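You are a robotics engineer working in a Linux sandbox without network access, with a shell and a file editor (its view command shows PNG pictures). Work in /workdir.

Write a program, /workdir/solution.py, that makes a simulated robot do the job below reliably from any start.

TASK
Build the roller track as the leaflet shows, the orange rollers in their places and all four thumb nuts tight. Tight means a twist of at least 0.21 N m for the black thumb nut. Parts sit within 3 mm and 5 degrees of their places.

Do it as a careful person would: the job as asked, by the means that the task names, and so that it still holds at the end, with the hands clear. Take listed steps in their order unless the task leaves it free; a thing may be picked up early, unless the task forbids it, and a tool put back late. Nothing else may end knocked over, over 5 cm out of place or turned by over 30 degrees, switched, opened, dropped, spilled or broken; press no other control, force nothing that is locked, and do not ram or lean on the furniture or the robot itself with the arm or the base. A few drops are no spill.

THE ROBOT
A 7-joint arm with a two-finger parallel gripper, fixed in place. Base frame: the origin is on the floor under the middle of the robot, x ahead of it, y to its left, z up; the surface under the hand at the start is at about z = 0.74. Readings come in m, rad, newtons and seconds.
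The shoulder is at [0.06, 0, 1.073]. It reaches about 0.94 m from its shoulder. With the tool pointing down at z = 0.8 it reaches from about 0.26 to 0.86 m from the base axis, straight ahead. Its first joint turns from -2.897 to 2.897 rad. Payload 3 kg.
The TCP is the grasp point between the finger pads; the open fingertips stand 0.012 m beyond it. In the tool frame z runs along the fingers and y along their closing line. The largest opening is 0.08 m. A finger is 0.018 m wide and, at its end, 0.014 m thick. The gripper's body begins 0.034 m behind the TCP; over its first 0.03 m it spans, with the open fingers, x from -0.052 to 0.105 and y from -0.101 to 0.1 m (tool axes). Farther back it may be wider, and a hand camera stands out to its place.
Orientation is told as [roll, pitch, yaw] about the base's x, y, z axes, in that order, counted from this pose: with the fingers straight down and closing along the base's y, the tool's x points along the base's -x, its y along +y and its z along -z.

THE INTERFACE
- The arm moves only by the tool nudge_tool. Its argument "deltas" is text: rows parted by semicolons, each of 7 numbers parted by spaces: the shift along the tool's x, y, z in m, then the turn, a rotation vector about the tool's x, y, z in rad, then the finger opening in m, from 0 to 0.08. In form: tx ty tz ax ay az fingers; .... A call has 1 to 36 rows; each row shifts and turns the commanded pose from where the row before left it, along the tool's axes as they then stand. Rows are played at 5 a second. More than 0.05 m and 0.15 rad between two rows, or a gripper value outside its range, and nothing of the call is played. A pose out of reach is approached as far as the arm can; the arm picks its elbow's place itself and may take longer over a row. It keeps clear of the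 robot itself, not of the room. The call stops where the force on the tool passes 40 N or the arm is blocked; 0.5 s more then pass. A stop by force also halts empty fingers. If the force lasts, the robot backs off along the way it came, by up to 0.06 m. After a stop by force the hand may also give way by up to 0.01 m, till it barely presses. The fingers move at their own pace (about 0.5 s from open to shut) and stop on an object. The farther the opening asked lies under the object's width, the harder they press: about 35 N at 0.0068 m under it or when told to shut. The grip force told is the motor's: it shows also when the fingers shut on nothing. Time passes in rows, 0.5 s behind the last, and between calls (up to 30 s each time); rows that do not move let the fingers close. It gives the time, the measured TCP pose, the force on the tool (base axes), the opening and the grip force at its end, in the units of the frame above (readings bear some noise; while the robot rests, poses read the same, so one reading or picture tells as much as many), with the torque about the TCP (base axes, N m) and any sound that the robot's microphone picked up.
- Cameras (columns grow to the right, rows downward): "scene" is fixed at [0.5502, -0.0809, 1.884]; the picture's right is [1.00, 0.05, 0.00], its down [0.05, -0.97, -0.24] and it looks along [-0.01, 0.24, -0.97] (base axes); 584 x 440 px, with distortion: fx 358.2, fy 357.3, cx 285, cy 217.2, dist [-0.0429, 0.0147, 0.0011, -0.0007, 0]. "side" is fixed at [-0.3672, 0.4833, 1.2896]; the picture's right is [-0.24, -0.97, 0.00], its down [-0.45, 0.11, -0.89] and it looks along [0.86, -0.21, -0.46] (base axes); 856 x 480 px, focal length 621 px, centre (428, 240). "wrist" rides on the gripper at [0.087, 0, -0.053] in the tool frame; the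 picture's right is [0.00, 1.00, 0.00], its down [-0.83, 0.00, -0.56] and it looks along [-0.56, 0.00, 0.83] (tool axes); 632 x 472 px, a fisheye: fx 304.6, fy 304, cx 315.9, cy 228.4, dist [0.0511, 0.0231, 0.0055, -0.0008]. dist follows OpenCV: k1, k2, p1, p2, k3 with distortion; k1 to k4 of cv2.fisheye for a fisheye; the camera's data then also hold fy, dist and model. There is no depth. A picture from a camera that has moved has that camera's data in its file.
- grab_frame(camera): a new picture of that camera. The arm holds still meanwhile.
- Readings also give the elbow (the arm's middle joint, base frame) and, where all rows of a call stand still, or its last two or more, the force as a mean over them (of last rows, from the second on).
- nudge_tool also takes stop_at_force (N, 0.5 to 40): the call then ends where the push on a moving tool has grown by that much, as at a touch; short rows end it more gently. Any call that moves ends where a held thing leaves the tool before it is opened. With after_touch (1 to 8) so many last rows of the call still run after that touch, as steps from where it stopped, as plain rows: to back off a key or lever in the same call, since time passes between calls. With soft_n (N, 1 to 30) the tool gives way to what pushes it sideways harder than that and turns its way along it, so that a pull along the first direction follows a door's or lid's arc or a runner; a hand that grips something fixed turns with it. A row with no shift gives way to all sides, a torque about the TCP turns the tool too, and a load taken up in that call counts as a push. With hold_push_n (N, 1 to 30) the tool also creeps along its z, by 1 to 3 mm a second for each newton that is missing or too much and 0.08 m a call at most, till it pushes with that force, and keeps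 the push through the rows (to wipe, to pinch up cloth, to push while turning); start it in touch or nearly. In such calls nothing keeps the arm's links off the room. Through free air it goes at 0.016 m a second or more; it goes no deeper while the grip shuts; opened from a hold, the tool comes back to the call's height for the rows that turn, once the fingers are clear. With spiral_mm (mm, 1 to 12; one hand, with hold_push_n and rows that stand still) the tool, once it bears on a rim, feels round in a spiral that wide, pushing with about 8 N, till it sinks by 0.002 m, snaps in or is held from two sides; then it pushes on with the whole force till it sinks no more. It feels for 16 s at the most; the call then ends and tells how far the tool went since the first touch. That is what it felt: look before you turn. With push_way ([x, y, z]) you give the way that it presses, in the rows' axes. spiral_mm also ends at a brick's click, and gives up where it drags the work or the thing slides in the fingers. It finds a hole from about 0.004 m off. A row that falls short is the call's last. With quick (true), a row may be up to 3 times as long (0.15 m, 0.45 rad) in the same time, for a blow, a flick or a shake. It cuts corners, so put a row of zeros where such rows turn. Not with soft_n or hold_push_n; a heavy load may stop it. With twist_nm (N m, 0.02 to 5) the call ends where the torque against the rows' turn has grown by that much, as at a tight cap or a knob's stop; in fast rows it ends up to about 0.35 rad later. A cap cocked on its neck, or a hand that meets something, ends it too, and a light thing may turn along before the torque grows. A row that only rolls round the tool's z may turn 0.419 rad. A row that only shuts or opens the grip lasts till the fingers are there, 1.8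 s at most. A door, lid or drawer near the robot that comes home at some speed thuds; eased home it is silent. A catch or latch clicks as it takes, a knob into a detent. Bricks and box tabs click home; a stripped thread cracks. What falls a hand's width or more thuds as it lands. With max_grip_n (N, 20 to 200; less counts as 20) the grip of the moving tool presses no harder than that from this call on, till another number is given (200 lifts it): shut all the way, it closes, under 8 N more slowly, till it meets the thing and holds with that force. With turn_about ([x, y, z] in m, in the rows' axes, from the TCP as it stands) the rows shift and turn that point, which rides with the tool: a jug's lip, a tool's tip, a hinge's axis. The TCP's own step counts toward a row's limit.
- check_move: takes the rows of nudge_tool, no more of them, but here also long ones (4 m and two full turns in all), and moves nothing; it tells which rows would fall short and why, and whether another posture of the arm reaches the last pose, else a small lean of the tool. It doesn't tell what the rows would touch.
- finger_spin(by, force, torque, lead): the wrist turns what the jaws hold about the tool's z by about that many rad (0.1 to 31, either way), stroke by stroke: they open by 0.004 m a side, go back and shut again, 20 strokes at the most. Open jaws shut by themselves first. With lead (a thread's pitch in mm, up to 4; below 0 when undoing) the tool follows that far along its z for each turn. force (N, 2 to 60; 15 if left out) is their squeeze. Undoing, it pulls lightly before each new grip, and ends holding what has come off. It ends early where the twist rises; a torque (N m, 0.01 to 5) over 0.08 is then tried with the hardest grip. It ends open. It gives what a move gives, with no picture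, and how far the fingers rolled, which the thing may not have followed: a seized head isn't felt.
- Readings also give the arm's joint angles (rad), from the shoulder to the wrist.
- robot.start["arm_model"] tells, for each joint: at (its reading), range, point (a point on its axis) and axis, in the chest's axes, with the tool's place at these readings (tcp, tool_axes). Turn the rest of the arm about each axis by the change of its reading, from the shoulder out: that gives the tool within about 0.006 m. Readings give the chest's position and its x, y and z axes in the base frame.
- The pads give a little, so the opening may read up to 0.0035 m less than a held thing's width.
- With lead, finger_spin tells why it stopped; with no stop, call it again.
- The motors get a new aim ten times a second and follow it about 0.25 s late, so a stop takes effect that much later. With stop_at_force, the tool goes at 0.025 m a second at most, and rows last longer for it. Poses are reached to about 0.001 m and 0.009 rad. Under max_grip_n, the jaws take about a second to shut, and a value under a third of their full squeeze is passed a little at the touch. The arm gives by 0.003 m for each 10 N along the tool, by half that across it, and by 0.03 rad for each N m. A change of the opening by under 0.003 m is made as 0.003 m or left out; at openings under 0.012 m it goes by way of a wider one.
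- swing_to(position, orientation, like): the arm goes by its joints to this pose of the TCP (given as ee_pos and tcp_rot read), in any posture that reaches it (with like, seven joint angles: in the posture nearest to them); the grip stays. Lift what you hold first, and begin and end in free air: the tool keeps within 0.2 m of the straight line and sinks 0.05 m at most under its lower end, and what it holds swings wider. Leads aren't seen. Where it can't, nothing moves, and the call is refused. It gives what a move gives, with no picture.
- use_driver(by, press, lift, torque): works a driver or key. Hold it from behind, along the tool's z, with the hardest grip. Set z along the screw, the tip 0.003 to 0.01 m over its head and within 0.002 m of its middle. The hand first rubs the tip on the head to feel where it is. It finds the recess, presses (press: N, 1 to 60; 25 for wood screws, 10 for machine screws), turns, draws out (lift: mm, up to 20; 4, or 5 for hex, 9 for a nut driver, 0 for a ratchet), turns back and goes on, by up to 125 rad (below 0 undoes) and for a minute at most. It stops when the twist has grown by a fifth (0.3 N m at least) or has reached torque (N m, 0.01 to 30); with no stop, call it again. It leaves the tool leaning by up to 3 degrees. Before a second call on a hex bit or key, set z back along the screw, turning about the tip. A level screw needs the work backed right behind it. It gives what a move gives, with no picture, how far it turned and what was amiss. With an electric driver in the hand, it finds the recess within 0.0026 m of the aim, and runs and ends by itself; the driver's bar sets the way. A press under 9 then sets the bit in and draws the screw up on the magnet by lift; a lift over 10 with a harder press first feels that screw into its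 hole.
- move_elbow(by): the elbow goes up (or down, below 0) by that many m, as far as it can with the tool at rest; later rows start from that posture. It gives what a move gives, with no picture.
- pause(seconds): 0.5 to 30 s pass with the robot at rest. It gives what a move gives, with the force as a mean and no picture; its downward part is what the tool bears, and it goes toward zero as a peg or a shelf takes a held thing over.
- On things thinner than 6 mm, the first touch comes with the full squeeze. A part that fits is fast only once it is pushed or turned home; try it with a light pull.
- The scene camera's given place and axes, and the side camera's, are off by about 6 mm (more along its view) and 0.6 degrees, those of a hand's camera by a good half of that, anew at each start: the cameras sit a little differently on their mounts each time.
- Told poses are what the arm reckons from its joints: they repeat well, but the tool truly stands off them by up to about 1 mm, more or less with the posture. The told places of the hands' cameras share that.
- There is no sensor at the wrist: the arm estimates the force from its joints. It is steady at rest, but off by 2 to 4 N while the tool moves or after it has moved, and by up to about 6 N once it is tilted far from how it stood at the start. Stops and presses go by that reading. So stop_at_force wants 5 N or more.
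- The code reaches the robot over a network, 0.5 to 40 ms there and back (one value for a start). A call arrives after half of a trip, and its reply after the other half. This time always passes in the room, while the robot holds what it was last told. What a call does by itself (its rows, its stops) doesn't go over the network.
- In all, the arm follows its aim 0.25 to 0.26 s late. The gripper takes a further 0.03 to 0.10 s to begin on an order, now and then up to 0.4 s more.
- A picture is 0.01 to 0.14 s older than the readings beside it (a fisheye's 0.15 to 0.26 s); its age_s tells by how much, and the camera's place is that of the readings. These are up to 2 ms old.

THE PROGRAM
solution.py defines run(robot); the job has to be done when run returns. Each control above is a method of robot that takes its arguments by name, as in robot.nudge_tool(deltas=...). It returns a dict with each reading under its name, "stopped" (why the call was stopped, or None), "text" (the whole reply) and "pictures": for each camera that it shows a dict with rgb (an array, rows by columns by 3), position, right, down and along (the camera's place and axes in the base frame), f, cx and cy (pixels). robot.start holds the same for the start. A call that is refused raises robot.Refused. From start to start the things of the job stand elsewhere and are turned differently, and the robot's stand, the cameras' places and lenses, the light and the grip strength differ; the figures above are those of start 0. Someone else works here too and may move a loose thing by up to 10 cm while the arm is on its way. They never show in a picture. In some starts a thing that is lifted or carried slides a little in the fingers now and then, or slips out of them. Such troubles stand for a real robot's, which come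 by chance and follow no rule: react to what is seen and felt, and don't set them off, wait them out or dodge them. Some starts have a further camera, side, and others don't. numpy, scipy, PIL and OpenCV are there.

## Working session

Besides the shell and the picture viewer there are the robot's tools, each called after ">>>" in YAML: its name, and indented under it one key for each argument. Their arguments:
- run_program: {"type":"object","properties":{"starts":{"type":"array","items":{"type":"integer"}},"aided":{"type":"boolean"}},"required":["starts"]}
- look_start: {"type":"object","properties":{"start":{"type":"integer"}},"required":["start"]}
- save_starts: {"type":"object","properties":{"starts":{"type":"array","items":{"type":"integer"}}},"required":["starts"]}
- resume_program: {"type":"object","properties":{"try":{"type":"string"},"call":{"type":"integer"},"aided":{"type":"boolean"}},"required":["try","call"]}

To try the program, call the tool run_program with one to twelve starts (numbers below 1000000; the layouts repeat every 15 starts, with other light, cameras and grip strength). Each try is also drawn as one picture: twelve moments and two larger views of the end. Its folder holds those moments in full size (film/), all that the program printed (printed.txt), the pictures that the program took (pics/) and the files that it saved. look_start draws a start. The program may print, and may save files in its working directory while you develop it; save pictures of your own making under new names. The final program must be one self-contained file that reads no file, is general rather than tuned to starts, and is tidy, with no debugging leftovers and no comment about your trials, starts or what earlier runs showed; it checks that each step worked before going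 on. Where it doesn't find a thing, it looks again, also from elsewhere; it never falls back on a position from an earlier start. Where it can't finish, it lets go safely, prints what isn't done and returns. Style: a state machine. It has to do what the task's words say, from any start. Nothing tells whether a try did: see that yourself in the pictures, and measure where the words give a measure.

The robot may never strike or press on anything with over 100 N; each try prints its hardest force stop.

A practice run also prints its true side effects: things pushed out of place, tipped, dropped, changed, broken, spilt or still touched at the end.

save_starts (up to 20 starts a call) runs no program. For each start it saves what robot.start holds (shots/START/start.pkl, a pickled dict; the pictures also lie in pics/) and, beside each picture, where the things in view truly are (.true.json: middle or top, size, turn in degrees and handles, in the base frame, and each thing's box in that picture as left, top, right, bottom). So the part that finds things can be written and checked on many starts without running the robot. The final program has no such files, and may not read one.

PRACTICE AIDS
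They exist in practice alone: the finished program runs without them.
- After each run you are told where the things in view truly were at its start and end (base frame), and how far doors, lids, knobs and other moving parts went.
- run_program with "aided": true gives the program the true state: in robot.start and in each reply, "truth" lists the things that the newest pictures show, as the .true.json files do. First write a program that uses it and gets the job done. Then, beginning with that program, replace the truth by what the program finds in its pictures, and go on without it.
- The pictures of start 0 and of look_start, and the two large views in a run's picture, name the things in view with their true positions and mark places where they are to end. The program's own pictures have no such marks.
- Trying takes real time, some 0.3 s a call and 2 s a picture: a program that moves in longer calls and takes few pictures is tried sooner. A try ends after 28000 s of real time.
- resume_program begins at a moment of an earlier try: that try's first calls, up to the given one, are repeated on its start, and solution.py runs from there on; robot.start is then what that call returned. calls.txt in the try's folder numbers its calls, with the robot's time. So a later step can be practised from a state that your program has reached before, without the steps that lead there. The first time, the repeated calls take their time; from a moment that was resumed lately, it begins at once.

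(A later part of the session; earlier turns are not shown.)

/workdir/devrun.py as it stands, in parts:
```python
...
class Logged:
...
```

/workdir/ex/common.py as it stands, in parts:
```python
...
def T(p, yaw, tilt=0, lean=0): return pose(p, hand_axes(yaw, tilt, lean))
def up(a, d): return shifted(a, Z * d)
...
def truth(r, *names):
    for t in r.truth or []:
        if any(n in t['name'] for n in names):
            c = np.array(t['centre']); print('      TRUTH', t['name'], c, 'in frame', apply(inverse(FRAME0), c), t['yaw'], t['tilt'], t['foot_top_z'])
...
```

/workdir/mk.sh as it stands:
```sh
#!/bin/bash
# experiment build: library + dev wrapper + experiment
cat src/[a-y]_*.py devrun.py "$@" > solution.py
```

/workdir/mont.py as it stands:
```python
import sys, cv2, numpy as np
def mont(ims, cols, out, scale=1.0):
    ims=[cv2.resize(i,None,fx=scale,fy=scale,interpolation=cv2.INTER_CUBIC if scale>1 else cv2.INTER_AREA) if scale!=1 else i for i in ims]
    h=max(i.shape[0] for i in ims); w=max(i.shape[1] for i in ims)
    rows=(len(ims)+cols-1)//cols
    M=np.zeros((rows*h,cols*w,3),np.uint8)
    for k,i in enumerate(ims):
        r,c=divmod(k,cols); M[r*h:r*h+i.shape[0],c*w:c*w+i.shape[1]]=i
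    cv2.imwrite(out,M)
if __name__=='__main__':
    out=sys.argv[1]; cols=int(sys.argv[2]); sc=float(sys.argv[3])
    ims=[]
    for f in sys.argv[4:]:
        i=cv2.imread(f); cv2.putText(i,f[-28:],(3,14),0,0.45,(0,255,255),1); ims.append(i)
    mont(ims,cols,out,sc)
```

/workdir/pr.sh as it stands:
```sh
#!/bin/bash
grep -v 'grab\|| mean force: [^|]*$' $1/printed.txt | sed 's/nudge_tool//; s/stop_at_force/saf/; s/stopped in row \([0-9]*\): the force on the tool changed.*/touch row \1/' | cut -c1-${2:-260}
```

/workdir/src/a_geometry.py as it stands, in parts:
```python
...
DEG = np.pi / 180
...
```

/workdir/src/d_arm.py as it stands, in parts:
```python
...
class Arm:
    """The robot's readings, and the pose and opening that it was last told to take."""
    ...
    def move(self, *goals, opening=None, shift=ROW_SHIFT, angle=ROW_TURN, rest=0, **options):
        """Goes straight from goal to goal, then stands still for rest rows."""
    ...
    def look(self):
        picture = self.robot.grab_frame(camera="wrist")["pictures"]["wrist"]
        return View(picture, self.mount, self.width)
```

```bash
cd /workdir; ./pr.sh runs/011_start0 230 | sed -n 1,112p | grep -v "TRUTH.*0.828\|TRUTH.*0.781"; P=runs/011_start0/pics; python3 mont.py v/a.png 3 1 $(ls $P/*_wrist.png | tail -n +2 | head -12)
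```

```text
stop
   #1  17 {} t 4.6 [0.7683, -0.1201, 0.8497] [0.0, -0.176, 0.485] F [0.1, 0.0, 0.6] T [-0.05, -0.1, 0.06] w 0.0241 0.0 
   #2  1 {} t 5.3 [0.7679, -0.1201, 0.8299] [-0.002, -0.176, 0.485] F [-0.2, -0.6, -0.5] T [0.15, 0.0, 0.06] w 0.0241 0.1 
   #3  1 {'saf': 8} t 6.8 [0.7678, -0.1202, 0.8093] [0.0, -0.176, 0.485] F [-1.0, -1.2, -0.6] T [0.25, -0.1, 0.14] w 0.0241 0.1 
   #4  1 {} t 7.8 [0.7678, -0.1199, 0.8093] [0.0, -0.174, 0.485] F [-0.9, -0.4, -0.4] T [0.25, -0.07, 0.17] w 0.0079 34.9 
   #5  2 {} t 8.7 [0.7675, -0.1202, 0.8389] [0.0, -0.171, 0.485] F [-0.5, -1.4, -1.4] T [0.12, -0.08, 0.12] w 0.0079 34.7 
   #6  1 {} t 9.4 [0.768, -0.1201, 0.8587] [0.002, -0.169, 0.485] F [-1.6, 0.2, -1.7] T [0.03, -0.02, 0.1] w 0.0079 34.9 
   #7  9 {} t 11.7 [0.7677, -0.1204, 0.8592] [0.0, -0.171, 0.486] F [-0.8, -1.3, 0.0] T [0.12, 0.14, 0.16] w 0.0079 35.1 
      TRUTH red end stop [ 0.852 -0.076  0.833] in frame [ 0.4449 -0.1117  0.0478] 28.0 0 [0.795, 0.871]
   #9  5 {} t 13.3 [0.7674, -0.1201, 0.8138] [0.0, -0.171, 0.487] F [-0.3, -0.9, -0.4] T [0.09, 0.11, 0.01] w 0.0079 35.1 
   #10  1 {'saf': 8} t 14.0 [0.7674, -0.1204, 0.8097] [0.0, -0.173, 0.487] F [-0.5, -0.8, -0.6] T [0.12, 0.02, 0.06] w 0.0079 34.9 
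   #11  2 {} t 15.1 [0.7674, -0.1204, 0.8097] [0.0, -0.173, 0.486] F [-0.2, -0.8, 0.1] T [0.21, -0.04, 0.09] w 0.0238 0.1 
   #12  2 {} t 16.0 [0.7669, -0.1203, 0.8574] [0.001, -0.171, 0.487] F [-1.6, -2.1, 0.0] T [0.32, -0.17, 0.15] w 0.0238 0.0 
rail
   #13  9 {} t 18.3 [0.7247, -0.026, 0.8036] [0.0, -0.173, 0.487] F [-0.7, 0.4, -0.2] T [-0.04, -0.04, 0.09] w 0.0337 0.2 
   #14  1 {} t 19.2 [0.7247, -0.0264, 0.7834] [0.001, -0.173, 0.487] F [-0.6, -0.3, 0.2] T [0.18, -0.12, 0.12] w 0.0337 0.0 
   #15  1 {'saf': 8} t 20.5 [0.7246, -0.0263, 0.7631] [0.0, -0.171, 0.487] F [-0.8, -0.1, 0.7] T [-0.01, -0.14, 0.06] w 0.0337 0.1 
   #16  1 {} t 21.4 [0.7247, -0.0263, 0.7632] [0.0, -0.173, 0.486] F [-0.9, 0.0, 0.6] T [-0.01, -0.18, 0.05] w 0.0215 35.4 
   #17  2 {} t 22.4 [0.7241, -0.0263, 0.7934] [0.0, -0.169, 0.487] F [-1.0, 1.2, -1.6] T [0.03, -0.05, 0.05] w 0.0215 35.0 
   #18  1 {} t 23.1 [0.7243, -0.0263, 0.813] [0.0, -0.169, 0.487] F [-0.4, 0.1, -1.4] T [0.05, 0.0, 0.12] w 0.0215 35.0 
   #19  9 {} t 25.4 [0.7248, -0.0265, 0.8133] [-0.002, -0.175, 0.487] F [-1.3, -0.7, -1.3] T [0.14, -0.22, 0.07] w 0.0215 34.7 
      TRUTH yellow guide rail [0.805 0.015 0.81 ] in frame [ 0.3493 -0.0749  0.0248] 28.0 0 [0.804, 0.817]
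   #21  5 {} t 26.9 [0.7245, -0.0268, 0.768] [-0.002, -0.175, 0.487] F [-0.9, -0.2, -1.3] T [0.04, -0.18, 0.08] w 0.0215 35.5 
   #22  1 {'saf': 8} t 27.6 [0.7245, -0.0267, 0.7632] [0.0, -0.175, 0.487] F [-0.2, -1.2, -0.7] T [-0.01, -0.12, 0.11] w 0.0215 35.1 
   #23  2 {} t 28.8 [0.7244, -0.0267, 0.7632] [0.0, -0.175, 0.487] F [-0.3, -1.3, 0.0] T [0.03, -0.2, 0.12] w 0.0337 0.1 
   #24  2 {} t 29.7 [0.7237, -0.0266, 0.8121] [0.0, -0.175, 0.485] F [-0.7, -0.6, 0.1] T [0.03, -0.07, -0.01] w 0.0337 0.2 
keeper
   #25  10 {} t 32.2 [0.6946, 0.0712, 0.8031] [0.0, -0.175, 0.485] F [-1.1, -0.5, -1.1] T [0.1, -0.18, 0.03] w 0.0337 0.1 
   #26  4 {} t 33.5 [0.6955, 0.0712, 0.8031] [0.0, -0.175, 0.487] F [-1.6, -0.2, -0.9] T [0.07, -0.29, 0.06] w 0.0337 0.0 
   #27  1 {} t 34.2 [0.6956, 0.0706, 0.7835] [-0.002, -0.175, 0.485] F [-0.7, -0.4, -0.7] T [0.11, -0.1, 0.11] w 0.0337 0.1 
   #28  1 {'saf': 8} t 35.9 [0.695, 0.0713, 0.7671] [0.0, -0.175, 0.487] F [-1.0, -0.1, 1.1] T [0.05, -0.01, 0.12] w 0.0337 0.1 STOP
      | touch row 1
   #29  1 {} t 37.0 [0.695, 0.0713, 0.7676] [0.0, -0.175, 0.487] F [-0.1, 0.3, 1.5] T [0.01, -0.03, 0.14] w 0.0211 34.8 
   #30  2 {} t 37.9 [0.695, 0.0705, 0.7924] [0.0, -0.171, 0.487] F [-0.5, -0.9, -2.5] T [0.06, -0.11, 0.09] w 0.0211 35.1 
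   #31  1 {} t 38.6 [0.695, 0.071, 0.8127] [0.0, -0.171, 0.487] F [-1.3, -0.8, -1.0] T [0.09, -0.14, -0.04] w 0.0211 34.8 
   #32  9 {} t 41.0 [0.6954, 0.071, 0.8123] [0.0, -0.171, 0.487] F [-0.9, -0.8, -1.2] T [0.11, -0.09, 0.01] w 0.0211 35.2 
      TRUTH axle keeper [0.758 0.103 0.802] in frame [ 0.2557 -0.0403  0.0168] 28.0 0 [0.798, 0.805]
   #34  5 {} t 42.5 [0.6954, 0.0704, 0.7675] [0.0, -0.173, 0.485] F [-1.2, -0.7, -0.5] T [0.11, -0.05, 0.08] w 0.0211 35.1 
   #35  1 {'saf': 8} t 43.5 [0.6956, 0.0706, 0.7675] [0.0, -0.173, 0.487] F [-1.4, -0.6, 0.8] T [0.18, -0.17, 0.12] w 0.0211 34.9 STOP
      | touch row 1
   #36  2 {} t 44.6 [0.6956, 0.0706, 0.7675] [0.0, -0.173, 0.487] F [-1.1, -0.6, 0.0] T [0.17, -0.2, 0.12] w 0.0343 0.1 
   #37  2 {} t 45.5 [0.6951, 0.0711, 0.8122] [0.0, -0.171, 0.487] F [-0.5, -0.2, -0.7] T [0.09, -0.2, 0.06] w 0.0343 0.0 
NUT
   #38  14 {} t 49.0 [0.4452, 0.1128, 0.8004] [0.002, -0.258, 0.503] F [-1.8, -0.3, 0.9] T [0.01, -0.19, -0.04] w 0.0442 0.1 
   #40  1 {} t 49.8 [0.4456, 0.1123, 0.7803] [0.002, -0.26, 0.503] F [-1.8, 0.7, -0.1] T [-0.01, -0.31, 0.07] w 0.0442 0.1 
   #41  1 {'saf': 8} t 51.1 [0.4451, 0.1127, 0.7603] [0.002, -0.258, 0.503] F [-1.2, -1.3, -0.1] T [0.14, -0.14, 0.13] w 0.0442 0.0 
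   #42  1 {} t 52.5 [0.445, 0.1127, 0.7604] [0.002, -0.258, 0.503] F [-1.2, -1.1, -0.1] T [0.12, -0.13, 0.12] w 0.0271 35.0 
   #43  2 {} t 53.6 [0.4456, 0.1121, 0.7907] [-0.001, -0.265, 0.503] F [-2.0, -1.3, -0.1] T [0.22, -0.25, 0.09] w 0.0271 35.3 
   #44  14 {} t 57.2 [0.4358, 0.3045, 0.8679] [0.002, -0.267, 1.4] F [-1.0, 0.5, -0.4] T [-0.17, -0.1, 0.16] w 0.0271 35.8 
   #46  10 {'saf': 6} t 59.6 [0.4354, 0.3042, 0.8528] [0.002, -0.265, 1.4] F [-1.1, 0.5, 2.0] T [0.04, -0.04, 0.06] w 0.0271 34.8 STOP
      | touch row 9
   #47  3 {} t 60.8 [0.4354, 0.3042, 0.8528] [0.002, -0.265, 1.4] F [-1.1, 0.4, 1.5] T [0.02, -0.08, 0.05] w 0.0271 35.1 
   #49  2 {'hold_push_n': 8, 'spiral_mm': 2, 'push_way': [0.2589290187528392, -1.96067709214807e-05, 0.9658963520291742]} t 77.9 [0.4347, 0.3032, 0.8527] [0.0, -0.269, 1.382] F [2.7, 0.5, -0.7] T [0.14, -0.22, 0.04] w 0.0271 35.3 
      | mean force: [-0.65, -0.27, 7.58] | the tool went since the first touch: [-0.001, -0.0011, -0.0001]
   #51  1 {} t 78.8 [0.4333, 0.3017, 0.8525] [0.007, -0.258, 1.381] F [0.7, -1.4, -0.1] T [0.24, 0.02, 0.02] w 0.038 0.1 
   #52  2 {'quick': True} t 79.8 [0.4347, 0.3036, 0.8525] [0.007, -0.258, 1.415] F [0.4, -1.5, -0.9] T [0.16, -0.09, 0.06] w 0.038 0.0 
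   #53  1 {} t 80.9 [0.4346, 0.3036, 0.8525] [0.005, -0.258, 1.414] F [0.3, -1.4, -0.6] T [0.16, -0.12, 0.01] w 0.0274 20.8 
   #54  10 {'twist_nm': 0.2} t 83.4 [0.4349, 0.3035, 0.8524] [-0.001, -0.25, 0.016] F [-0.4, -0.5, 1.2] T [0.01, -0.1, 0.01] w 0.0274 19.8 
   #56  1 {} t 84.3 [0.4349, 0.3035, 0.8524] [-0.001, -0.25, 0.016] F [-0.4, 0.1, 1.1] T [0.01, -0.06, 0.03] w 0.0383 0.1 
   #57  6 {'quick': True} t 86.1 [0.4349, 0.3038, 0.8521] [0.009, -0.253, 1.419] F [0.2, -0.5, -1.8] T [0.18, -0.05, -0.05] w 0.0383 0.1 
   #58  1 {} t 87.0 [0.4347, 0.3039, 0.8521] [0.009, -0.253, 1.419] F [-0.1, -0.5, -2.0] T [0.19, -0.12, -0.01] w 0.0284 17.0 
   #59  10 {'twist_nm': 0.2} t 90.2 [0.4352, 0.3035, 0.8521] [-0.002, -0.253, 0.021] F [-1.8, -1.4, -0.5] T [0.2, -0.19, 0.12] w 0.0284 20.0 
   #60  1 {} t 91.9 [0.4351, 0.3035, 0.852] [-0.003, -0.253, 0.021] F [-2.2, -1.2, -0.5] T [0.33, -0.29, 0.14] w 0.0383 0.0 
   #61  6 {'quick': True} t 93.7 [0.4344, 0.3035, 0.8526] [0.007, -0.257, 1.415] F [0.1, -1.0, -0.1] T [0.07, 0.07, 0.09] w 0.0383 0.1 
   #62  1 {} t 94.6 [0.4345, 0.3034, 0.8526] [0.007, -0.257, 1.415] F [0.2, -1.2, -0.3] T [0.12, 0.03, 0.1] w 0.029 20.3 
   #63  10 {'twist_nm': 0.2} t 97.1 [0.4347, 0.3035, 0.8526] [-0.006, -0.252, 0.019] F [-2.1, -2.6, 0.4] T [0.18, -0.1, 0.18] w 0.029 20.5 
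   #64  1 {} t 98.3 [0.4347, 0.3034, 0.8526] [-0.006, -0.252, 0.019] F [-1.2, -1.4, 0.1] T [0.17, -0.13, 0.13] w 0.038 0.1 
   #65  6 {'quick': True} t 100.0 [0.435, 0.3032, 0.8527] [0.007, -0.255, 1.419] F [0.0, -0.3, 0.1] T [0.09, -0.03, -0.07] w 0.038 0.1 
   #66  1 {} t 101.4 [0.4346, 0.3033, 0.8527] [0.009, -0.255, 1.419] F [-0.8, -0.2, -0.1] T [-0.01, 0.03, 0.01] w 0.029 20.5 
   #67  10 {'twist_nm': 0.2} t 104.7 [0.4346, 0.3034, 0.8526] [-0.004, -0.253, 0.021] F [-0.8, -1.6, 1.0] T [0.23, 0.06, 0.05] w 0.029 20.4 
   #68  1 {} t 105.9 [0.4346, 0.3034, 0.8526] [-0.005, -0.253, 0.019] F [0.2, -1.6, 1.0] T [0.24, 0.02, -0.01] w 0.0383 0.0 
   #69  6 {'quick': True} t 107.7 [0.4352, 0.304, 0.8523] [0.004, -0.256, 1.42] F [0.0, -0.4, -1.0] T [0.08, 0.07, -0.06] w 0.0383 0.1 
   #70  1 {} t 108.6 [0.4347, 0.3041, 0.8523] [0.005, -0.256, 1.42] F [-0.1, -0.3, -1.1] T [-0.03, 0.07, -0.08] w 0.0284 20.4 
   #71  10 {'twist_nm': 0.2} t 113.1 [0.4341, 0.3034, 0.8521] [-0.005, -0.253, 0.014] F [-1.5, -1.4, -0.1] T [0.08, -0.11, 0.15] w 0.0274 17.2 STOP
      | stopped in row 10: the torque grew by the amount asked; the commanded pose is now the measured one
SEATED? 4
   #72  4 {} t 114.4 [0.4341, 0.3034, 0.8521] [-0.007, -0.253, 0.016] F [-0.8, -1.4, -0.3] T [0.13, -0.14, 0.15] w 0.0274 17.3 
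   #74  4 {} t 115.8 [0.4341, 0.3034, 0.8521] [-0.007, -0.253, 0.016] F [-0.5, -1.1, -0.2] T [0.14, -0.12, 0.18] w 0.0383 0.0 
   #75  13 {} t 118.9 [0.434, 0.3036, 0.852] [0.003, -0.256, 1.203] F [-0.6, 0.0, 0.2] T [0.07, -0.1, 0.07] w 0.0383 0.1 
   #76  4 {} t 120.4 [0.4343, 0.3035, 0.8522] [0.004, -0.256, 1.201] F [0.5, -0.1, 0.8] T [0.03, -0.09, 0.03] w 0.029 35.0 
   #77  5 {} t 121.9 [0.4343, 0.3035, 0.8522] [0.004, -0.256, 1.185] F [-0.7, -0.8, 0.5] T [0.05, -0.15, 0.1] w 0.029 35.2 
   #78  5 {} t 123.5 [0.4343, 0.3035, 0.8521] [0.004, -0.257, 1.163] F [-0.8, -0.7, 0.2] T [0.03, -0.17, -0.07] w 0.029 35.2 
   #79  5 {} t 125.0 [0.4343, 0.3035, 0.8521] [0.003, -0.257, 1.14] F [-1.3, -0.5, 0.0] T [0.08, -0.11, -0.04] w 0.029 35.0 
   #80  5 {} t 126.5 [0.4343, 0.3035, 0.8521] [0.003, -0.256, 1.122] F [-0.9, -0.7, -0.1] T [0.07, -0.14, -0.06] w 0.029 35.1 
   #81  5 {} t 128.0 [0.4343, 0.3035, 0.8521] [0.004, -0.257, 1.1] F [-0.8, -1.1, -0.2] T [0.15, -0.15, 0.06] w 0.029 35.1 
   #82  5 {} t 129.5 [0.4343, 0.3035, 0.8521] [0.004, -0.257, 1.082] F [-1.3, -0.9, -0.3] T [0.2, -0.12, 0.03] w 0.029 35.0 
   #83  5 {} t 131.0 [0.4343, 0.3035, 0.8521] [0.003, -0.257, 1.06] F [-1.2, -0.5, -0.2] T [0.04, -0.17, 0.02] w 0.029 35.2 
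   #84  5 {} t 132.6 [0.4343, 0.3035, 0.8521] [0.004, -0.257, 1.042] F [-1.4, -0.9, -0.2] T [0.07, -0.2, 0.0] w 0.029 35.0 
   #85  5 {} t 134.1 [0.4343, 0.3035, 0.8521] [0.003, -0.257, 1.025] F [-1.2, -0.4, -0.3] T [0.06, -0.14, 0.01] w 0.029 35.2 
   #86  5 {} t 135.6 [0.4343, 0.3035, 0.8521] [0.004, -0.257, 1.002] F [-1.4, -1.2, -0.4] T [0.06, -0.09, -0.01] w 0.029 34.8 
   #87  5 {} t 137.1 [0.4343, 0.3035, 0.8521] [0.004, -0.256, 0.984] F [-1.0, -1.8, -0.3] T [0.19, -0.01, 0.07] w 0.029 35.7 
   #88  5 {} t 138.6 [0.4343, 0.3035, 0.8521] [0.004, -0.257, 0.962] F [-1.1, -1.9, 0.0] T [0.17, -0.1, 0.02] w 0.029 34.3 
   #89  5 {} t 140.1 [0.4343, 0.3035, 0.8521] [0.004, -0.256, 0.944] F [-0.6, -2.2, -0.5] T [0.23, -0.08, 0.18] w 0.029 34.9 
   #90  5 {} t 141.7 [0.4343, 0.3035, 0.8521] [0.003, -0.256, 0.921] F [-1.1, -2.0, -0.6] T [0.19, -0.08, 0.0] w 0.029 35.0 
   #91  5 {} t 143.2 [0.4343, 0.3035, 0.8521] [0.002, -0.252, 0.899] F [-0.7, -2.2, -0.3] T [0.24, -0.06, 0.01] w 0.029 35.3 
   #92  5 {} t 144.7 [0.4343, 0.3035, 0.8521] [0.002, -0.251, 0.819] F [-0.5, -2.8, -0.8] T [0.27, -0.12, -0.11] w 0.029 34.8 
   #93  5 {} t 146.2 [0.4343, 0.3035, 0.8521] [0.002, -0.251, 0.736] F [-0.8, -2.5, -0.6] T [0.19, -0.11, 0.02] w 0.029 35.0 
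   #94  5 {} t 147.7 [0.4343, 0.3035, 0.8521] [0.002, -0.251, 0.66] F [-0.9, -2.3, -0.7] T [0.11, -0.16, 0.09] w 0.029 34.9 
   #95  5 {} t 149.2 [0.4343, 0.3035, 0.852] [0.002, -0.251, 0.583] F [0.0, -2.1, -0.6] T [0.17, -0.04, 0.06] w 0.029 34.9 
   #96  5 {} t 150.8 [0.4343, 0.3036, 0.852] [0.002, -0.251, 0.496] F [-0.6, -1.4, -0.6] T [0.09, -0.19, -0.03] w 0.029 35.0 
   #97  5 {} t 152.3 [0.4343, 0.3036, 0.852] [0.0, -0.249, 0.421] F [-1.1, -1.0, -0.6] T [0.09, -0.14, 0.08] w 0.029 34.8 
   #98  5 {} t 153.8 [0.4343, 0.3036, 0.852] [0.0, -0.25, 0.34] F [-1.7, -1.4, -0.4] T [0.04, -0.13, -0.1] w 0.029 35.1 
   #99  5 {} t 155.3 [0.4344, 0.3036, 0.852] [0.0, -0.25, 0.26] F [-1.6, -2.0, -0.2] T [0.19, -0.17, -0.08] w 0.029 35.1 
   #100  5 {} t 156.8 [0.4343, 0.3035, 0.8521] [-0.002, -0.256, 0.184] F [-2.2, -0.9, -0.1] T [0.04, -0.34, 0.14] w 0.029 35.1 
   #102  4 {} t 158.4 [0.4343, 0.3036, 0.8521] [-0.011, -0.256, 0.185] F [-2.4, -0.8, -0.3] T [0.0, -0.33, 0.07] w 0.0399 0.0 
   #103  2 {} t 159.3 [0.4343, 0.3042, 0.9019] [-0.012, -0.256, 0.186] F [-3.0, -0.4, -0.1] T [-0.03, -0.29, -0.01] w 0.0399 0.1 
      TRUTH track frame [0.592 0.302 0.789] in frame [-0.0005 -0.0017  0.0038] -41.0 0 [0.74, 0.839]
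```

View /workdir/v/a.png

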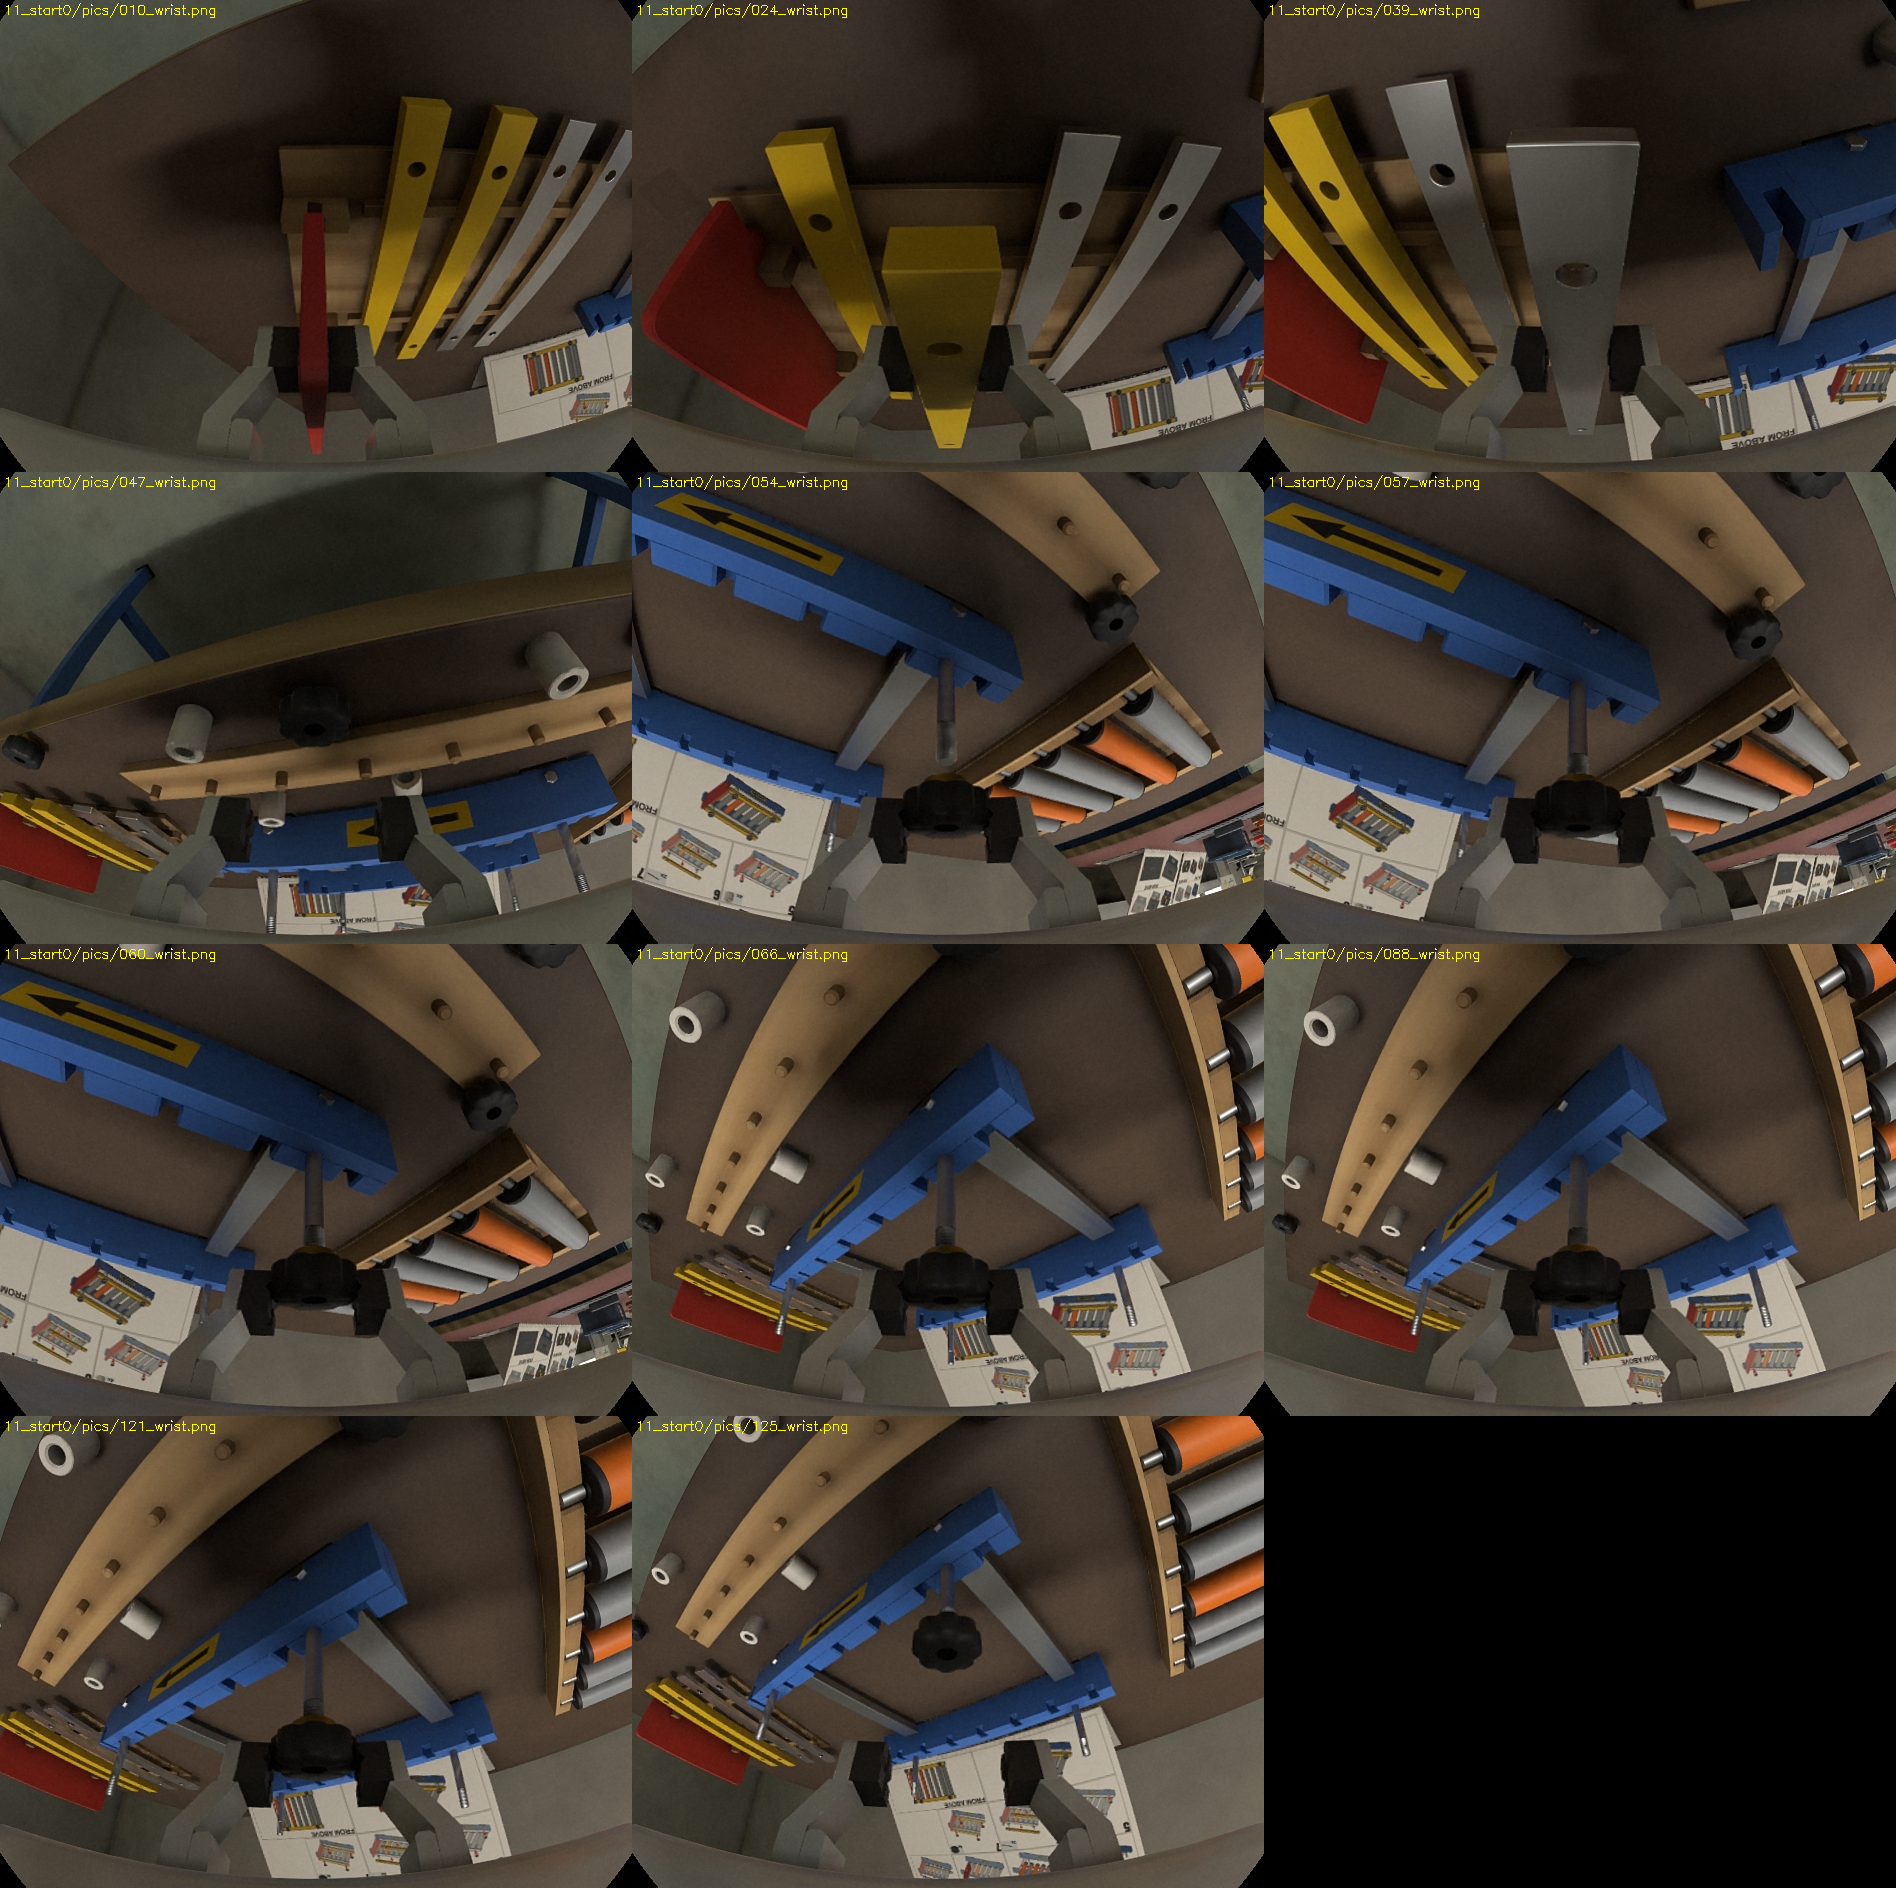

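```bash
cd /workdir
cat > ex/e7.py <<'EOF'
def run(robot):
    r = Logged(robot); a = Arm(r); tilt = -15 * DEG; a.opening = 0.038
    c = a.tool[:3, 3].copy(); y0 = 0.7
    z = 0.8515
    for k in range(34):
        start = T(np.r_[c[:2], z], y0 + 0.78, tilt); z -= 1.56 * 0.00125 / 2 / np.pi
        end = T(np.r_[c[:2], z], y0 - 0.78, tilt)
        a.move(opening=0.038, rest=1); a.move(start, quick=True, angle=0.4, rest=1)
        a.move(opening=0.025, rest=1)
        if not a.move(end, twist_nm=0.3, angle=0.145): break
    print('SEATED?', k); a.move(rest=4); a.look()
    a.move(opening=0.038, rest=4); a.move(T(np.r_[c[:2], z], y0 + 0.5, tilt), rest=4); a.move(opening=0.0, rest=4)
    for k in range(24):
        a.move(T(np.r_[c[:2], z], y0 + 0.5 - 0.02 * (k + 1) - 0.06 * max(k - 14, 0), tilt), rest=4)
    a.look()
    a.move(opening=0.04, rest=4); a.move(up(a.aim, 0.05)); a.look(); truth(r, 'frame')
EOF
./mk.sh ex/common.py ex/e7.py && python3 -c "import solution"
```

```text
(no output)
```

>>> resume_program:
  try: "011_start0"
  call: 102
  aided: true

```text
start 0: the program ran to its end; ended at 342 s after 113 calls; force stops 0; side effects: none; picture: runs/012_start0/film.png
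truly, at the start (base frame, m): track frame middle [0.593, 0.303, 0.789], turned -42.0 degrees; grey track roller middle [0.248, 0.436, 0.766], turned 46.0 degrees; grey track roller middle [0.31, 0.499, 0.766], turned 46.0 degrees; grey track roller middle [0.341, 0.53, 0.766], turned 46.0 degrees; grey track roller middle [0.402, 0.593, 0.766], turned 46.0 degrees; orange brake roller middle [0.279, 0.468, 0.766], turned 46.0 degrees; grey track roller middle [0.433, 0.625, 0.766], turned 46.0 degrees; orange brake roller middle [0.372, 0.562, 0.766], turned 46.0 degrees; axle keeper middle [0.757, 0.104, 0.757], turned 28.0 degrees; yellow guide rail middle [0.804, 0.016, 0.76], turned 28.0 degrees; axle keeper middle [0.781, 0.06, 0.757], turned 28.0 degrees; yellow guide rail middle [0.828, -0.028, 0.76], turned 28.0 degrees; red end stop middle [0.852, -0.075, 0.784], turned 28.0 degrees; white spacer middle [0.483, 0.067, 0.751], turned -81.0 degrees; white spacer middle [0.479, 0.196, 0.749], turned -43.0 degrees; white spacer middle [0.55, 0.136, 0.751], turned 137.0 degrees
truly, at the end (base frame, m): track frame middle [0.591, 0.302, 0.789], turned -41.0 degrees; grey track roller middle [0.248, 0.436, 0.766], turned 46.0 degrees; grey track roller middle [0.31, 0.499, 0.766], turned 46.0 degrees; grey track roller middle [0.341, 0.53, 0.766], turned 46.0 degrees; grey track roller middle [0.402, 0.593, 0.766], turned 46.0 degrees; orange brake roller middle [0.279, 0.468, 0.766], turned 46.0 degrees; grey track roller middle [0.433, 0.625, 0.766], turned 46.0 degrees; orange brake roller middle [0.372, 0.562, 0.766], turned 46.0 degrees; axle keeper middle [0.758, 0.103, 0.757], turned 28.0 degrees; yellow guide rail middle [0.804, 0.015, 0.76], turned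 28.0 degrees; axle keeper middle [0.781, 0.06, 0.757], turned 28.0 degrees; yellow guide rail middle [0.828, -0.028, 0.76], turned 28.0 degrees; red end stop middle [0.852, -0.075, 0.784], turned 28.0 degrees; white spacer middle [0.483, 0.067, 0.751], turned -81.0 degrees; white spacer middle [0.479, 0.196, 0.749], turned -43.0 degrees; white spacer middle [0.55, 0.136, 0.751], turned 137.0 degrees
T [0.2, -0.16, 0.19] w 0.029 35.3 
      | mean force: [-0.94, 2.06, 0.13]
   #99 nudge_tool 5 {} t 324.8 [0.4341, 0.3041, 0.8448] [0.0, -0.267, 0.922] F [-0.6, -0.9, 0.0] T [0.06, -0.13, 0.2] w 0.029 35.6 
      | mean force: [-0.71, -0.53, 0.03]
   #100 nudge_tool 5 {} t 326.3 [0.4342, 0.3042, 0.8448] [0.0, -0.267, 0.902] F [0.1, -0.3, -0.2] T [0.12, -0.21, 0.16] w 0.029 34.8 
      | mean force: [0.21, -0.41, -0.18]
   #101 nudge_tool 5 {} t 327.8 [0.4342, 0.3041, 0.8448] [0.0, -0.265, 0.818] F [-0.7, -1.5, 0.0] T [0.23, -0.07, 0.23] w 0.0284 34.9 
      | mean force: [-0.17, -1.24, 0.17]
   #102 nudge_tool 5 {} t 329.3 [0.4343, 0.3041, 0.8447] [0.0, -0.265, 0.733] F [-0.2, -0.9, -1.1] T [0.27, -0.03, -0.11] w 0.0281 34.8 
      | mean force: [0.12, -1.04, -0.97]
   #103 nudge_tool 5 {} t 330.8 [0.4344, 0.3041, 0.8447] [0.0, -0.265, 0.653] F [-0.9, -1.0, -0.9] T [0.2, -0.28, -0.14] w 0.0271 34.8 
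      | mean force: [-0.34, -1.22, -0.8]
   #104 nudge_tool 5 {} t 332.4 [0.4348, 0.3044, 0.8446] [-0.001, -0.267, 0.595] F [2.3, -1.2, -0.4] T [0.24, -0.21, 0.65] w 0.0271 35.1 
      | mean force: [2.08, -1.26, -0.27]
   #105 nudge_tool 5 {} t 333.9 [0.4353, 0.3045, 0.8446] [0.003, -0.267, 0.506] F [2.6, -0.2, -0.3] T [0.28, -0.13, 0.43] w 0.0277 34.9 
      | mean force: [2.89, -0.47, 0.0]
   #106 nudge_tool 5 {} t 335.4 [0.4345, 0.3039, 0.8447] [0.002, -0.271, 0.433] F [0.4, -2.7, -0.7] T [0.24, -0.14, 0.57] w 0.0284 35.4 
      | mean force: [0.6, -2.12, -0.53]
   #107 nudge_tool 5 {} t 336.9 [0.4346, 0.3039, 0.8447] [0.004, -0.267, 0.344] F [0.8, -3.1, -0.5] T [0.31, 0.0, 0.43] w 0.029 35.2 
      | mean force: [0.53, -3.36, -0.39]
   #108 nudge_tool 5 {} t 338.4 [0.4345, 0.3038, 0.8451] [0.0, -0.267, 0.267] F [-1.0, -2.5, -1.2] T [0.15, -0.08, 0.32] w 0.029 35.1 
      | mean force: [-0.67, -2.67, -1.06]
   #109 nudge_tool 5 {} t 339.9 [0.4345, 0.3038, 0.8451] [-0.003, -0.267, 0.184] F [-0.6, -1.3, -0.6] T [0.11, -0.11, 0.14] w 0.029 35.7 
      | mean force: [-0.56, -1.24, -1.15]
   #110 grab {'camera': 'wrist'}
   #111 nudge_tool 4 {} t 341.5 [0.4345, 0.3038, 0.8451] [-0.004, -0.267, 0.175] F [-1.1, -0.2, -1.4] T [0.1, -0.14, -0.04] w 0.0399 0.1 
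      | mean force: [-1.03, -0.3, -1.38]
   #112 nudge_tool 2 {} t 342.4 [0.434, 0.3038, 0.8952] [-0.004, -0.269, 0.175] F [-1.6, -0.7, -1.4] T [0.14, -0.2, 0.03] w 0.0399 0.0 
   #113 grab {'camera': 'wrist'}
      TRUTH track frame [0.591 0.302 0.789] in frame [-0.0013 -0.0023  0.0038] -41.0 0 [0.74, 0.839]
```

```bash
cd /workdir; ./pr.sh runs/012_start0 230 | grep -v "w 0.03[78]" | grep -v '1 {} t'
```

```text
   #4  11 {'twist_nm': 0.3} t 166.1 [0.4344, 0.3036, 0.8519] [0.003, -0.258, -0.085] F [-0.6, -1.4, -1.0] T [0.04, -0.16, -0.05] w 0.0274 18.9 
   #8  11 {'twist_nm': 0.3} t 172.6 [0.4342, 0.3035, 0.8515] [0.002, -0.26, -0.084] F [-2.1, -0.9, -0.9] T [0.05, -0.18, 0.0] w 0.0274 16.8 
   #12  11 {'twist_nm': 0.3} t 179.2 [0.4344, 0.3035, 0.8516] [0.005, -0.258, -0.086] F [-0.3, -1.7, -0.6] T [0.12, -0.21, 0.0] w 0.0274 17.4 
   #16  11 {'twist_nm': 0.3} t 186.5 [0.4347, 0.3035, 0.8516] [0.005, -0.258, -0.087] F [-1.7, -1.7, 0.4] T [0.25, -0.08, 0.06] w 0.0274 20.9 
   #20  11 {'twist_nm': 0.3} t 195.1 [0.4339, 0.3034, 0.8512] [0.005, -0.258, -0.087] F [-1.9, -1.5, 0.7] T [0.16, -0.1, 0.0] w 0.0274 17.2 
   #24  11 {'twist_nm': 0.3} t 203.8 [0.434, 0.3036, 0.8511] [0.004, -0.262, -0.087] F [-0.8, -1.9, -0.6] T [0.13, -0.08, 0.08] w 0.0274 20.3 
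   #28  11 {'twist_nm': 0.3} t 210.9 [0.4344, 0.3035, 0.8513] [0.005, -0.257, -0.088] F [-2.3, -2.4, -0.9] T [0.23, -0.23, 0.05] w 0.0274 20.3 
   #32  11 {'twist_nm': 0.3} t 217.4 [0.4345, 0.3034, 0.8513] [0.007, -0.26, -0.092] F [-1.7, -0.9, 0.5] T [0.09, -0.07, 0.09] w 0.0274 20.8 
   #36  11 {'twist_nm': 0.3} t 225.6 [0.4342, 0.3035, 0.8514] [0.005, -0.258, -0.089] F [-2.9, -2.3, 0.4] T [0.1, -0.29, 0.11] w 0.0274 20.2 
   #40  11 {'twist_nm': 0.3} t 232.0 [0.434, 0.3035, 0.8512] [0.007, -0.26, -0.087] F [-2.6, -3.6, 0.0] T [0.26, -0.19, -0.01] w 0.0274 20.4 
   #44  11 {'twist_nm': 0.3} t 238.1 [0.4344, 0.3034, 0.8518] [0.005, -0.257, -0.089] F [-2.1, -3.1, 1.1] T [0.35, -0.2, 0.01] w 0.0274 20.0 
   #48  11 {'twist_nm': 0.3} t 244.8 [0.4341, 0.3034, 0.8518] [0.01, -0.255, -0.091] F [-1.5, -2.6, -1.0] T [0.2, -0.17, 0.17] w 0.0274 20.4 
   #52  11 {'twist_nm': 0.3} t 252.4 [0.4344, 0.3034, 0.8516] [0.005, -0.258, -0.091] F [-0.8, -1.6, -0.7] T [0.31, -0.11, 0.15] w 0.0274 20.8 
   #56  11 {'twist_nm': 0.3} t 258.5 [0.4341, 0.3034, 0.8519] [0.011, -0.256, -0.091] F [-2.1, -0.1, 0.0] T [0.1, -0.2, -0.06] w 0.0271 20.7 
   #60  11 {'twist_nm': 0.3} t 265.1 [0.4343, 0.3034, 0.8517] [0.007, -0.255, -0.091] F [-1.8, -2.1, 0.5] T [0.27, -0.09, 0.09] w 0.0271 20.5 
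   #64  11 {'twist_nm': 0.3} t 271.4 [0.4343, 0.3034, 0.8515] [0.007, -0.255, -0.089] F [-0.4, -1.0, 0.3] T [0.16, -0.16, -0.07] w 0.0271 20.5 
   #68  11 {'twist_nm': 0.3} t 278.7 [0.4345, 0.3034, 0.8513] [0.011, -0.257, -0.096] F [-2.2, -0.5, -0.3] T [0.1, -0.25, 0.06] w 0.0271 20.5 
   #72  11 {'twist_nm': 0.3} t 286.0 [0.4343, 0.3034, 0.8518] [0.007, -0.255, -0.091] F [-2.0, -1.7, -0.1] T [0.17, -0.35, 0.06] w 0.0271 19.7 
   #76  11 {'twist_nm': 0.3} t 292.6 [0.4344, 0.3034, 0.8516] [0.009, -0.255, -0.085] F [-1.8, -2.4, 0.2] T [0.21, -0.18, 0.21] w 0.0271 20.7 
   #80  11 {'twist_nm': 0.3} t 297.4 [0.4341, 0.3031, 0.8517] [0.012, -0.269, 1.377] F [-0.5, -2.0, -0.5] T [0.08, 0.0, 0.19] w 0.0271 20.6 STOP
      | stopped in row 2: the torque grew by the amount asked; the commanded pose is now the measured one
SEATED? 19
   #81  4 {} t 298.7 [0.434, 0.3031, 0.8517] [0.012, -0.269, 1.377] F [-0.2, -1.9, -0.4] T [0.13, 0.08, 0.14] w 0.0271 21.1 
   #85  4 {} t 303.5 [0.434, 0.3041, 0.8451] [-0.002, -0.267, 1.199] F [0.3, -1.8, 0.0] T [0.12, -0.07, 0.02] w 0.0284 35.4 
   #86  5 {} t 305.0 [0.434, 0.3041, 0.8451] [0.0, -0.267, 1.192] F [0.3, -2.5, 0.2] T [0.16, 0.01, 0.47] w 0.0287 34.8 
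   #87  5 {} t 306.5 [0.4342, 0.3044, 0.8451] [0.002, -0.268, 1.168] F [1.2, -1.9, 0.3] T [0.41, -0.02, 0.47] w 0.0287 35.7 
   #88  5 {} t 308.0 [0.4342, 0.3044, 0.8451] [0.002, -0.264, 1.145] F [-0.2, -3.0, 0.8] T [0.26, 0.0, 0.42] w 0.0287 35.0 
   #89  5 {} t 309.6 [0.4341, 0.3042, 0.8451] [0.003, -0.265, 1.129] F [-0.5, 1.0, 0.7] T [0.26, 0.09, 0.33] w 0.029 34.7 
   #90  5 {} t 311.1 [0.4341, 0.3043, 0.845] [-0.004, -0.264, 1.105] F [0.2, -1.6, 0.1] T [0.18, -0.17, 0.36] w 0.029 35.4 
   #91  5 {} t 312.6 [0.4342, 0.3044, 0.845] [-0.004, -0.262, 1.089] F [1.1, -1.5, -0.1] T [0.15, 0.0, 0.32] w 0.029 35.1 
   #92  5 {} t 314.1 [0.4341, 0.3042, 0.845] [-0.003, -0.261, 1.07] F [0.8, -3.0, -0.2] T [0.18, 0.05, 0.36] w 0.029 34.5 
   #93  5 {} t 315.6 [0.4343, 0.3045, 0.845] [-0.004, -0.262, 1.049] F [1.7, -1.5, -0.3] T [0.13, -0.03, 0.34] w 0.029 34.5 
   #94  5 {} t 317.1 [0.4342, 0.3042, 0.8449] [-0.002, -0.262, 1.028] F [0.2, 1.6, 0.2] T [0.17, -0.12, 0.28] w 0.029 34.9 
   #95  5 {} t 318.7 [0.4341, 0.3042, 0.8449] [0.002, -0.26, 1.002] F [0.2, -2.4, 0.1] T [0.37, -0.08, 0.28] w 0.029 34.8 
   #96  5 {} t 320.2 [0.4343, 0.3043, 0.8449] [-0.002, -0.265, 0.984] F [1.2, -1.9, -0.7] T [0.23, -0.08, 0.23] w 0.029 35.2 
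   #97  5 {} t 321.7 [0.4343, 0.3043, 0.8449] [0.0, -0.265, 0.965] F [0.2, 1.9, -0.2] T [0.12, -0.14, 0.15] w 0.029 34.8 
   #98  5 {} t 323.2 [0.4341, 0.3041, 0.8448] [0.0, -0.267, 0.942] F [-1.0, 2.1, 0.2] T [0.2, -0.16, 0.19] w 0.029 35.3 
   #99  5 {} t 324.8 [0.4341, 0.3041, 0.8448] [0.0, -0.267, 0.922] F [-0.6, -0.9, 0.0] T [0.06, -0.13, 0.2] w 0.029 35.6 
   #100  5 {} t 326.3 [0.4342, 0.3042, 0.8448] [0.0, -0.267, 0.902] F [0.1, -0.3, -0.2] T [0.12, -0.21, 0.16] w 0.029 34.8 
   #101  5 {} t 327.8 [0.4342, 0.3041, 0.8448] [0.0, -0.265, 0.818] F [-0.7, -1.5, 0.0] T [0.23, -0.07, 0.23] w 0.0284 34.9 
   #102  5 {} t 329.3 [0.4343, 0.3041, 0.8447] [0.0, -0.265, 0.733] F [-0.2, -0.9, -1.1] T [0.27, -0.03, -0.11] w 0.0281 34.8 
   #103  5 {} t 330.8 [0.4344, 0.3041, 0.8447] [0.0, -0.265, 0.653] F [-0.9, -1.0, -0.9] T [0.2, -0.28, -0.14] w 0.0271 34.8 
   #104  5 {} t 332.4 [0.4348, 0.3044, 0.8446] [-0.001, -0.267, 0.595] F [2.3, -1.2, -0.4] T [0.24, -0.21, 0.65] w 0.0271 35.1 
   #105  5 {} t 333.9 [0.4353, 0.3045, 0.8446] [0.003, -0.267, 0.506] F [2.6, -0.2, -0.3] T [0.28, -0.13, 0.43] w 0.0277 34.9 
   #106  5 {} t 335.4 [0.4345, 0.3039, 0.8447] [0.002, -0.271, 0.433] F [0.4, -2.7, -0.7] T [0.24, -0.14, 0.57] w 0.0284 35.4 
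   #107  5 {} t 336.9 [0.4346, 0.3039, 0.8447] [0.004, -0.267, 0.344] F [0.8, -3.1, -0.5] T [0.31, 0.0, 0.43] w 0.029 35.2 
   #108  5 {} t 338.4 [0.4345, 0.3038, 0.8451] [0.0, -0.267, 0.267] F [-1.0, -2.5, -1.2] T [0.15, -0.08, 0.32] w 0.029 35.1 
   #109  5 {} t 339.9 [0.4345, 0.3038, 0.8451] [-0.003, -0.267, 0.184] F [-0.6, -1.3, -0.6] T [0.11, -0.11, 0.14] w 0.029 35.7 
   #111  4 {} t 341.5 [0.4345, 0.3038, 0.8451] [-0.004, -0.267, 0.175] F [-1.1, -0.2, -1.4] T [0.1, -0.14, -0.04] w 0.0399 0.1 
   #112  2 {} t 342.4 [0.434, 0.3038, 0.8952] [-0.004, -0.269, 0.175] F [-1.6, -0.7, -1.4] T [0.14, -0.2, 0.03] w 0.0399 0.0 
      TRUTH track frame [0.591 0.302 0.789] in frame [-0.0013 -0.0023  0.0038] -41.0 0 [0.74, 0.839]
```

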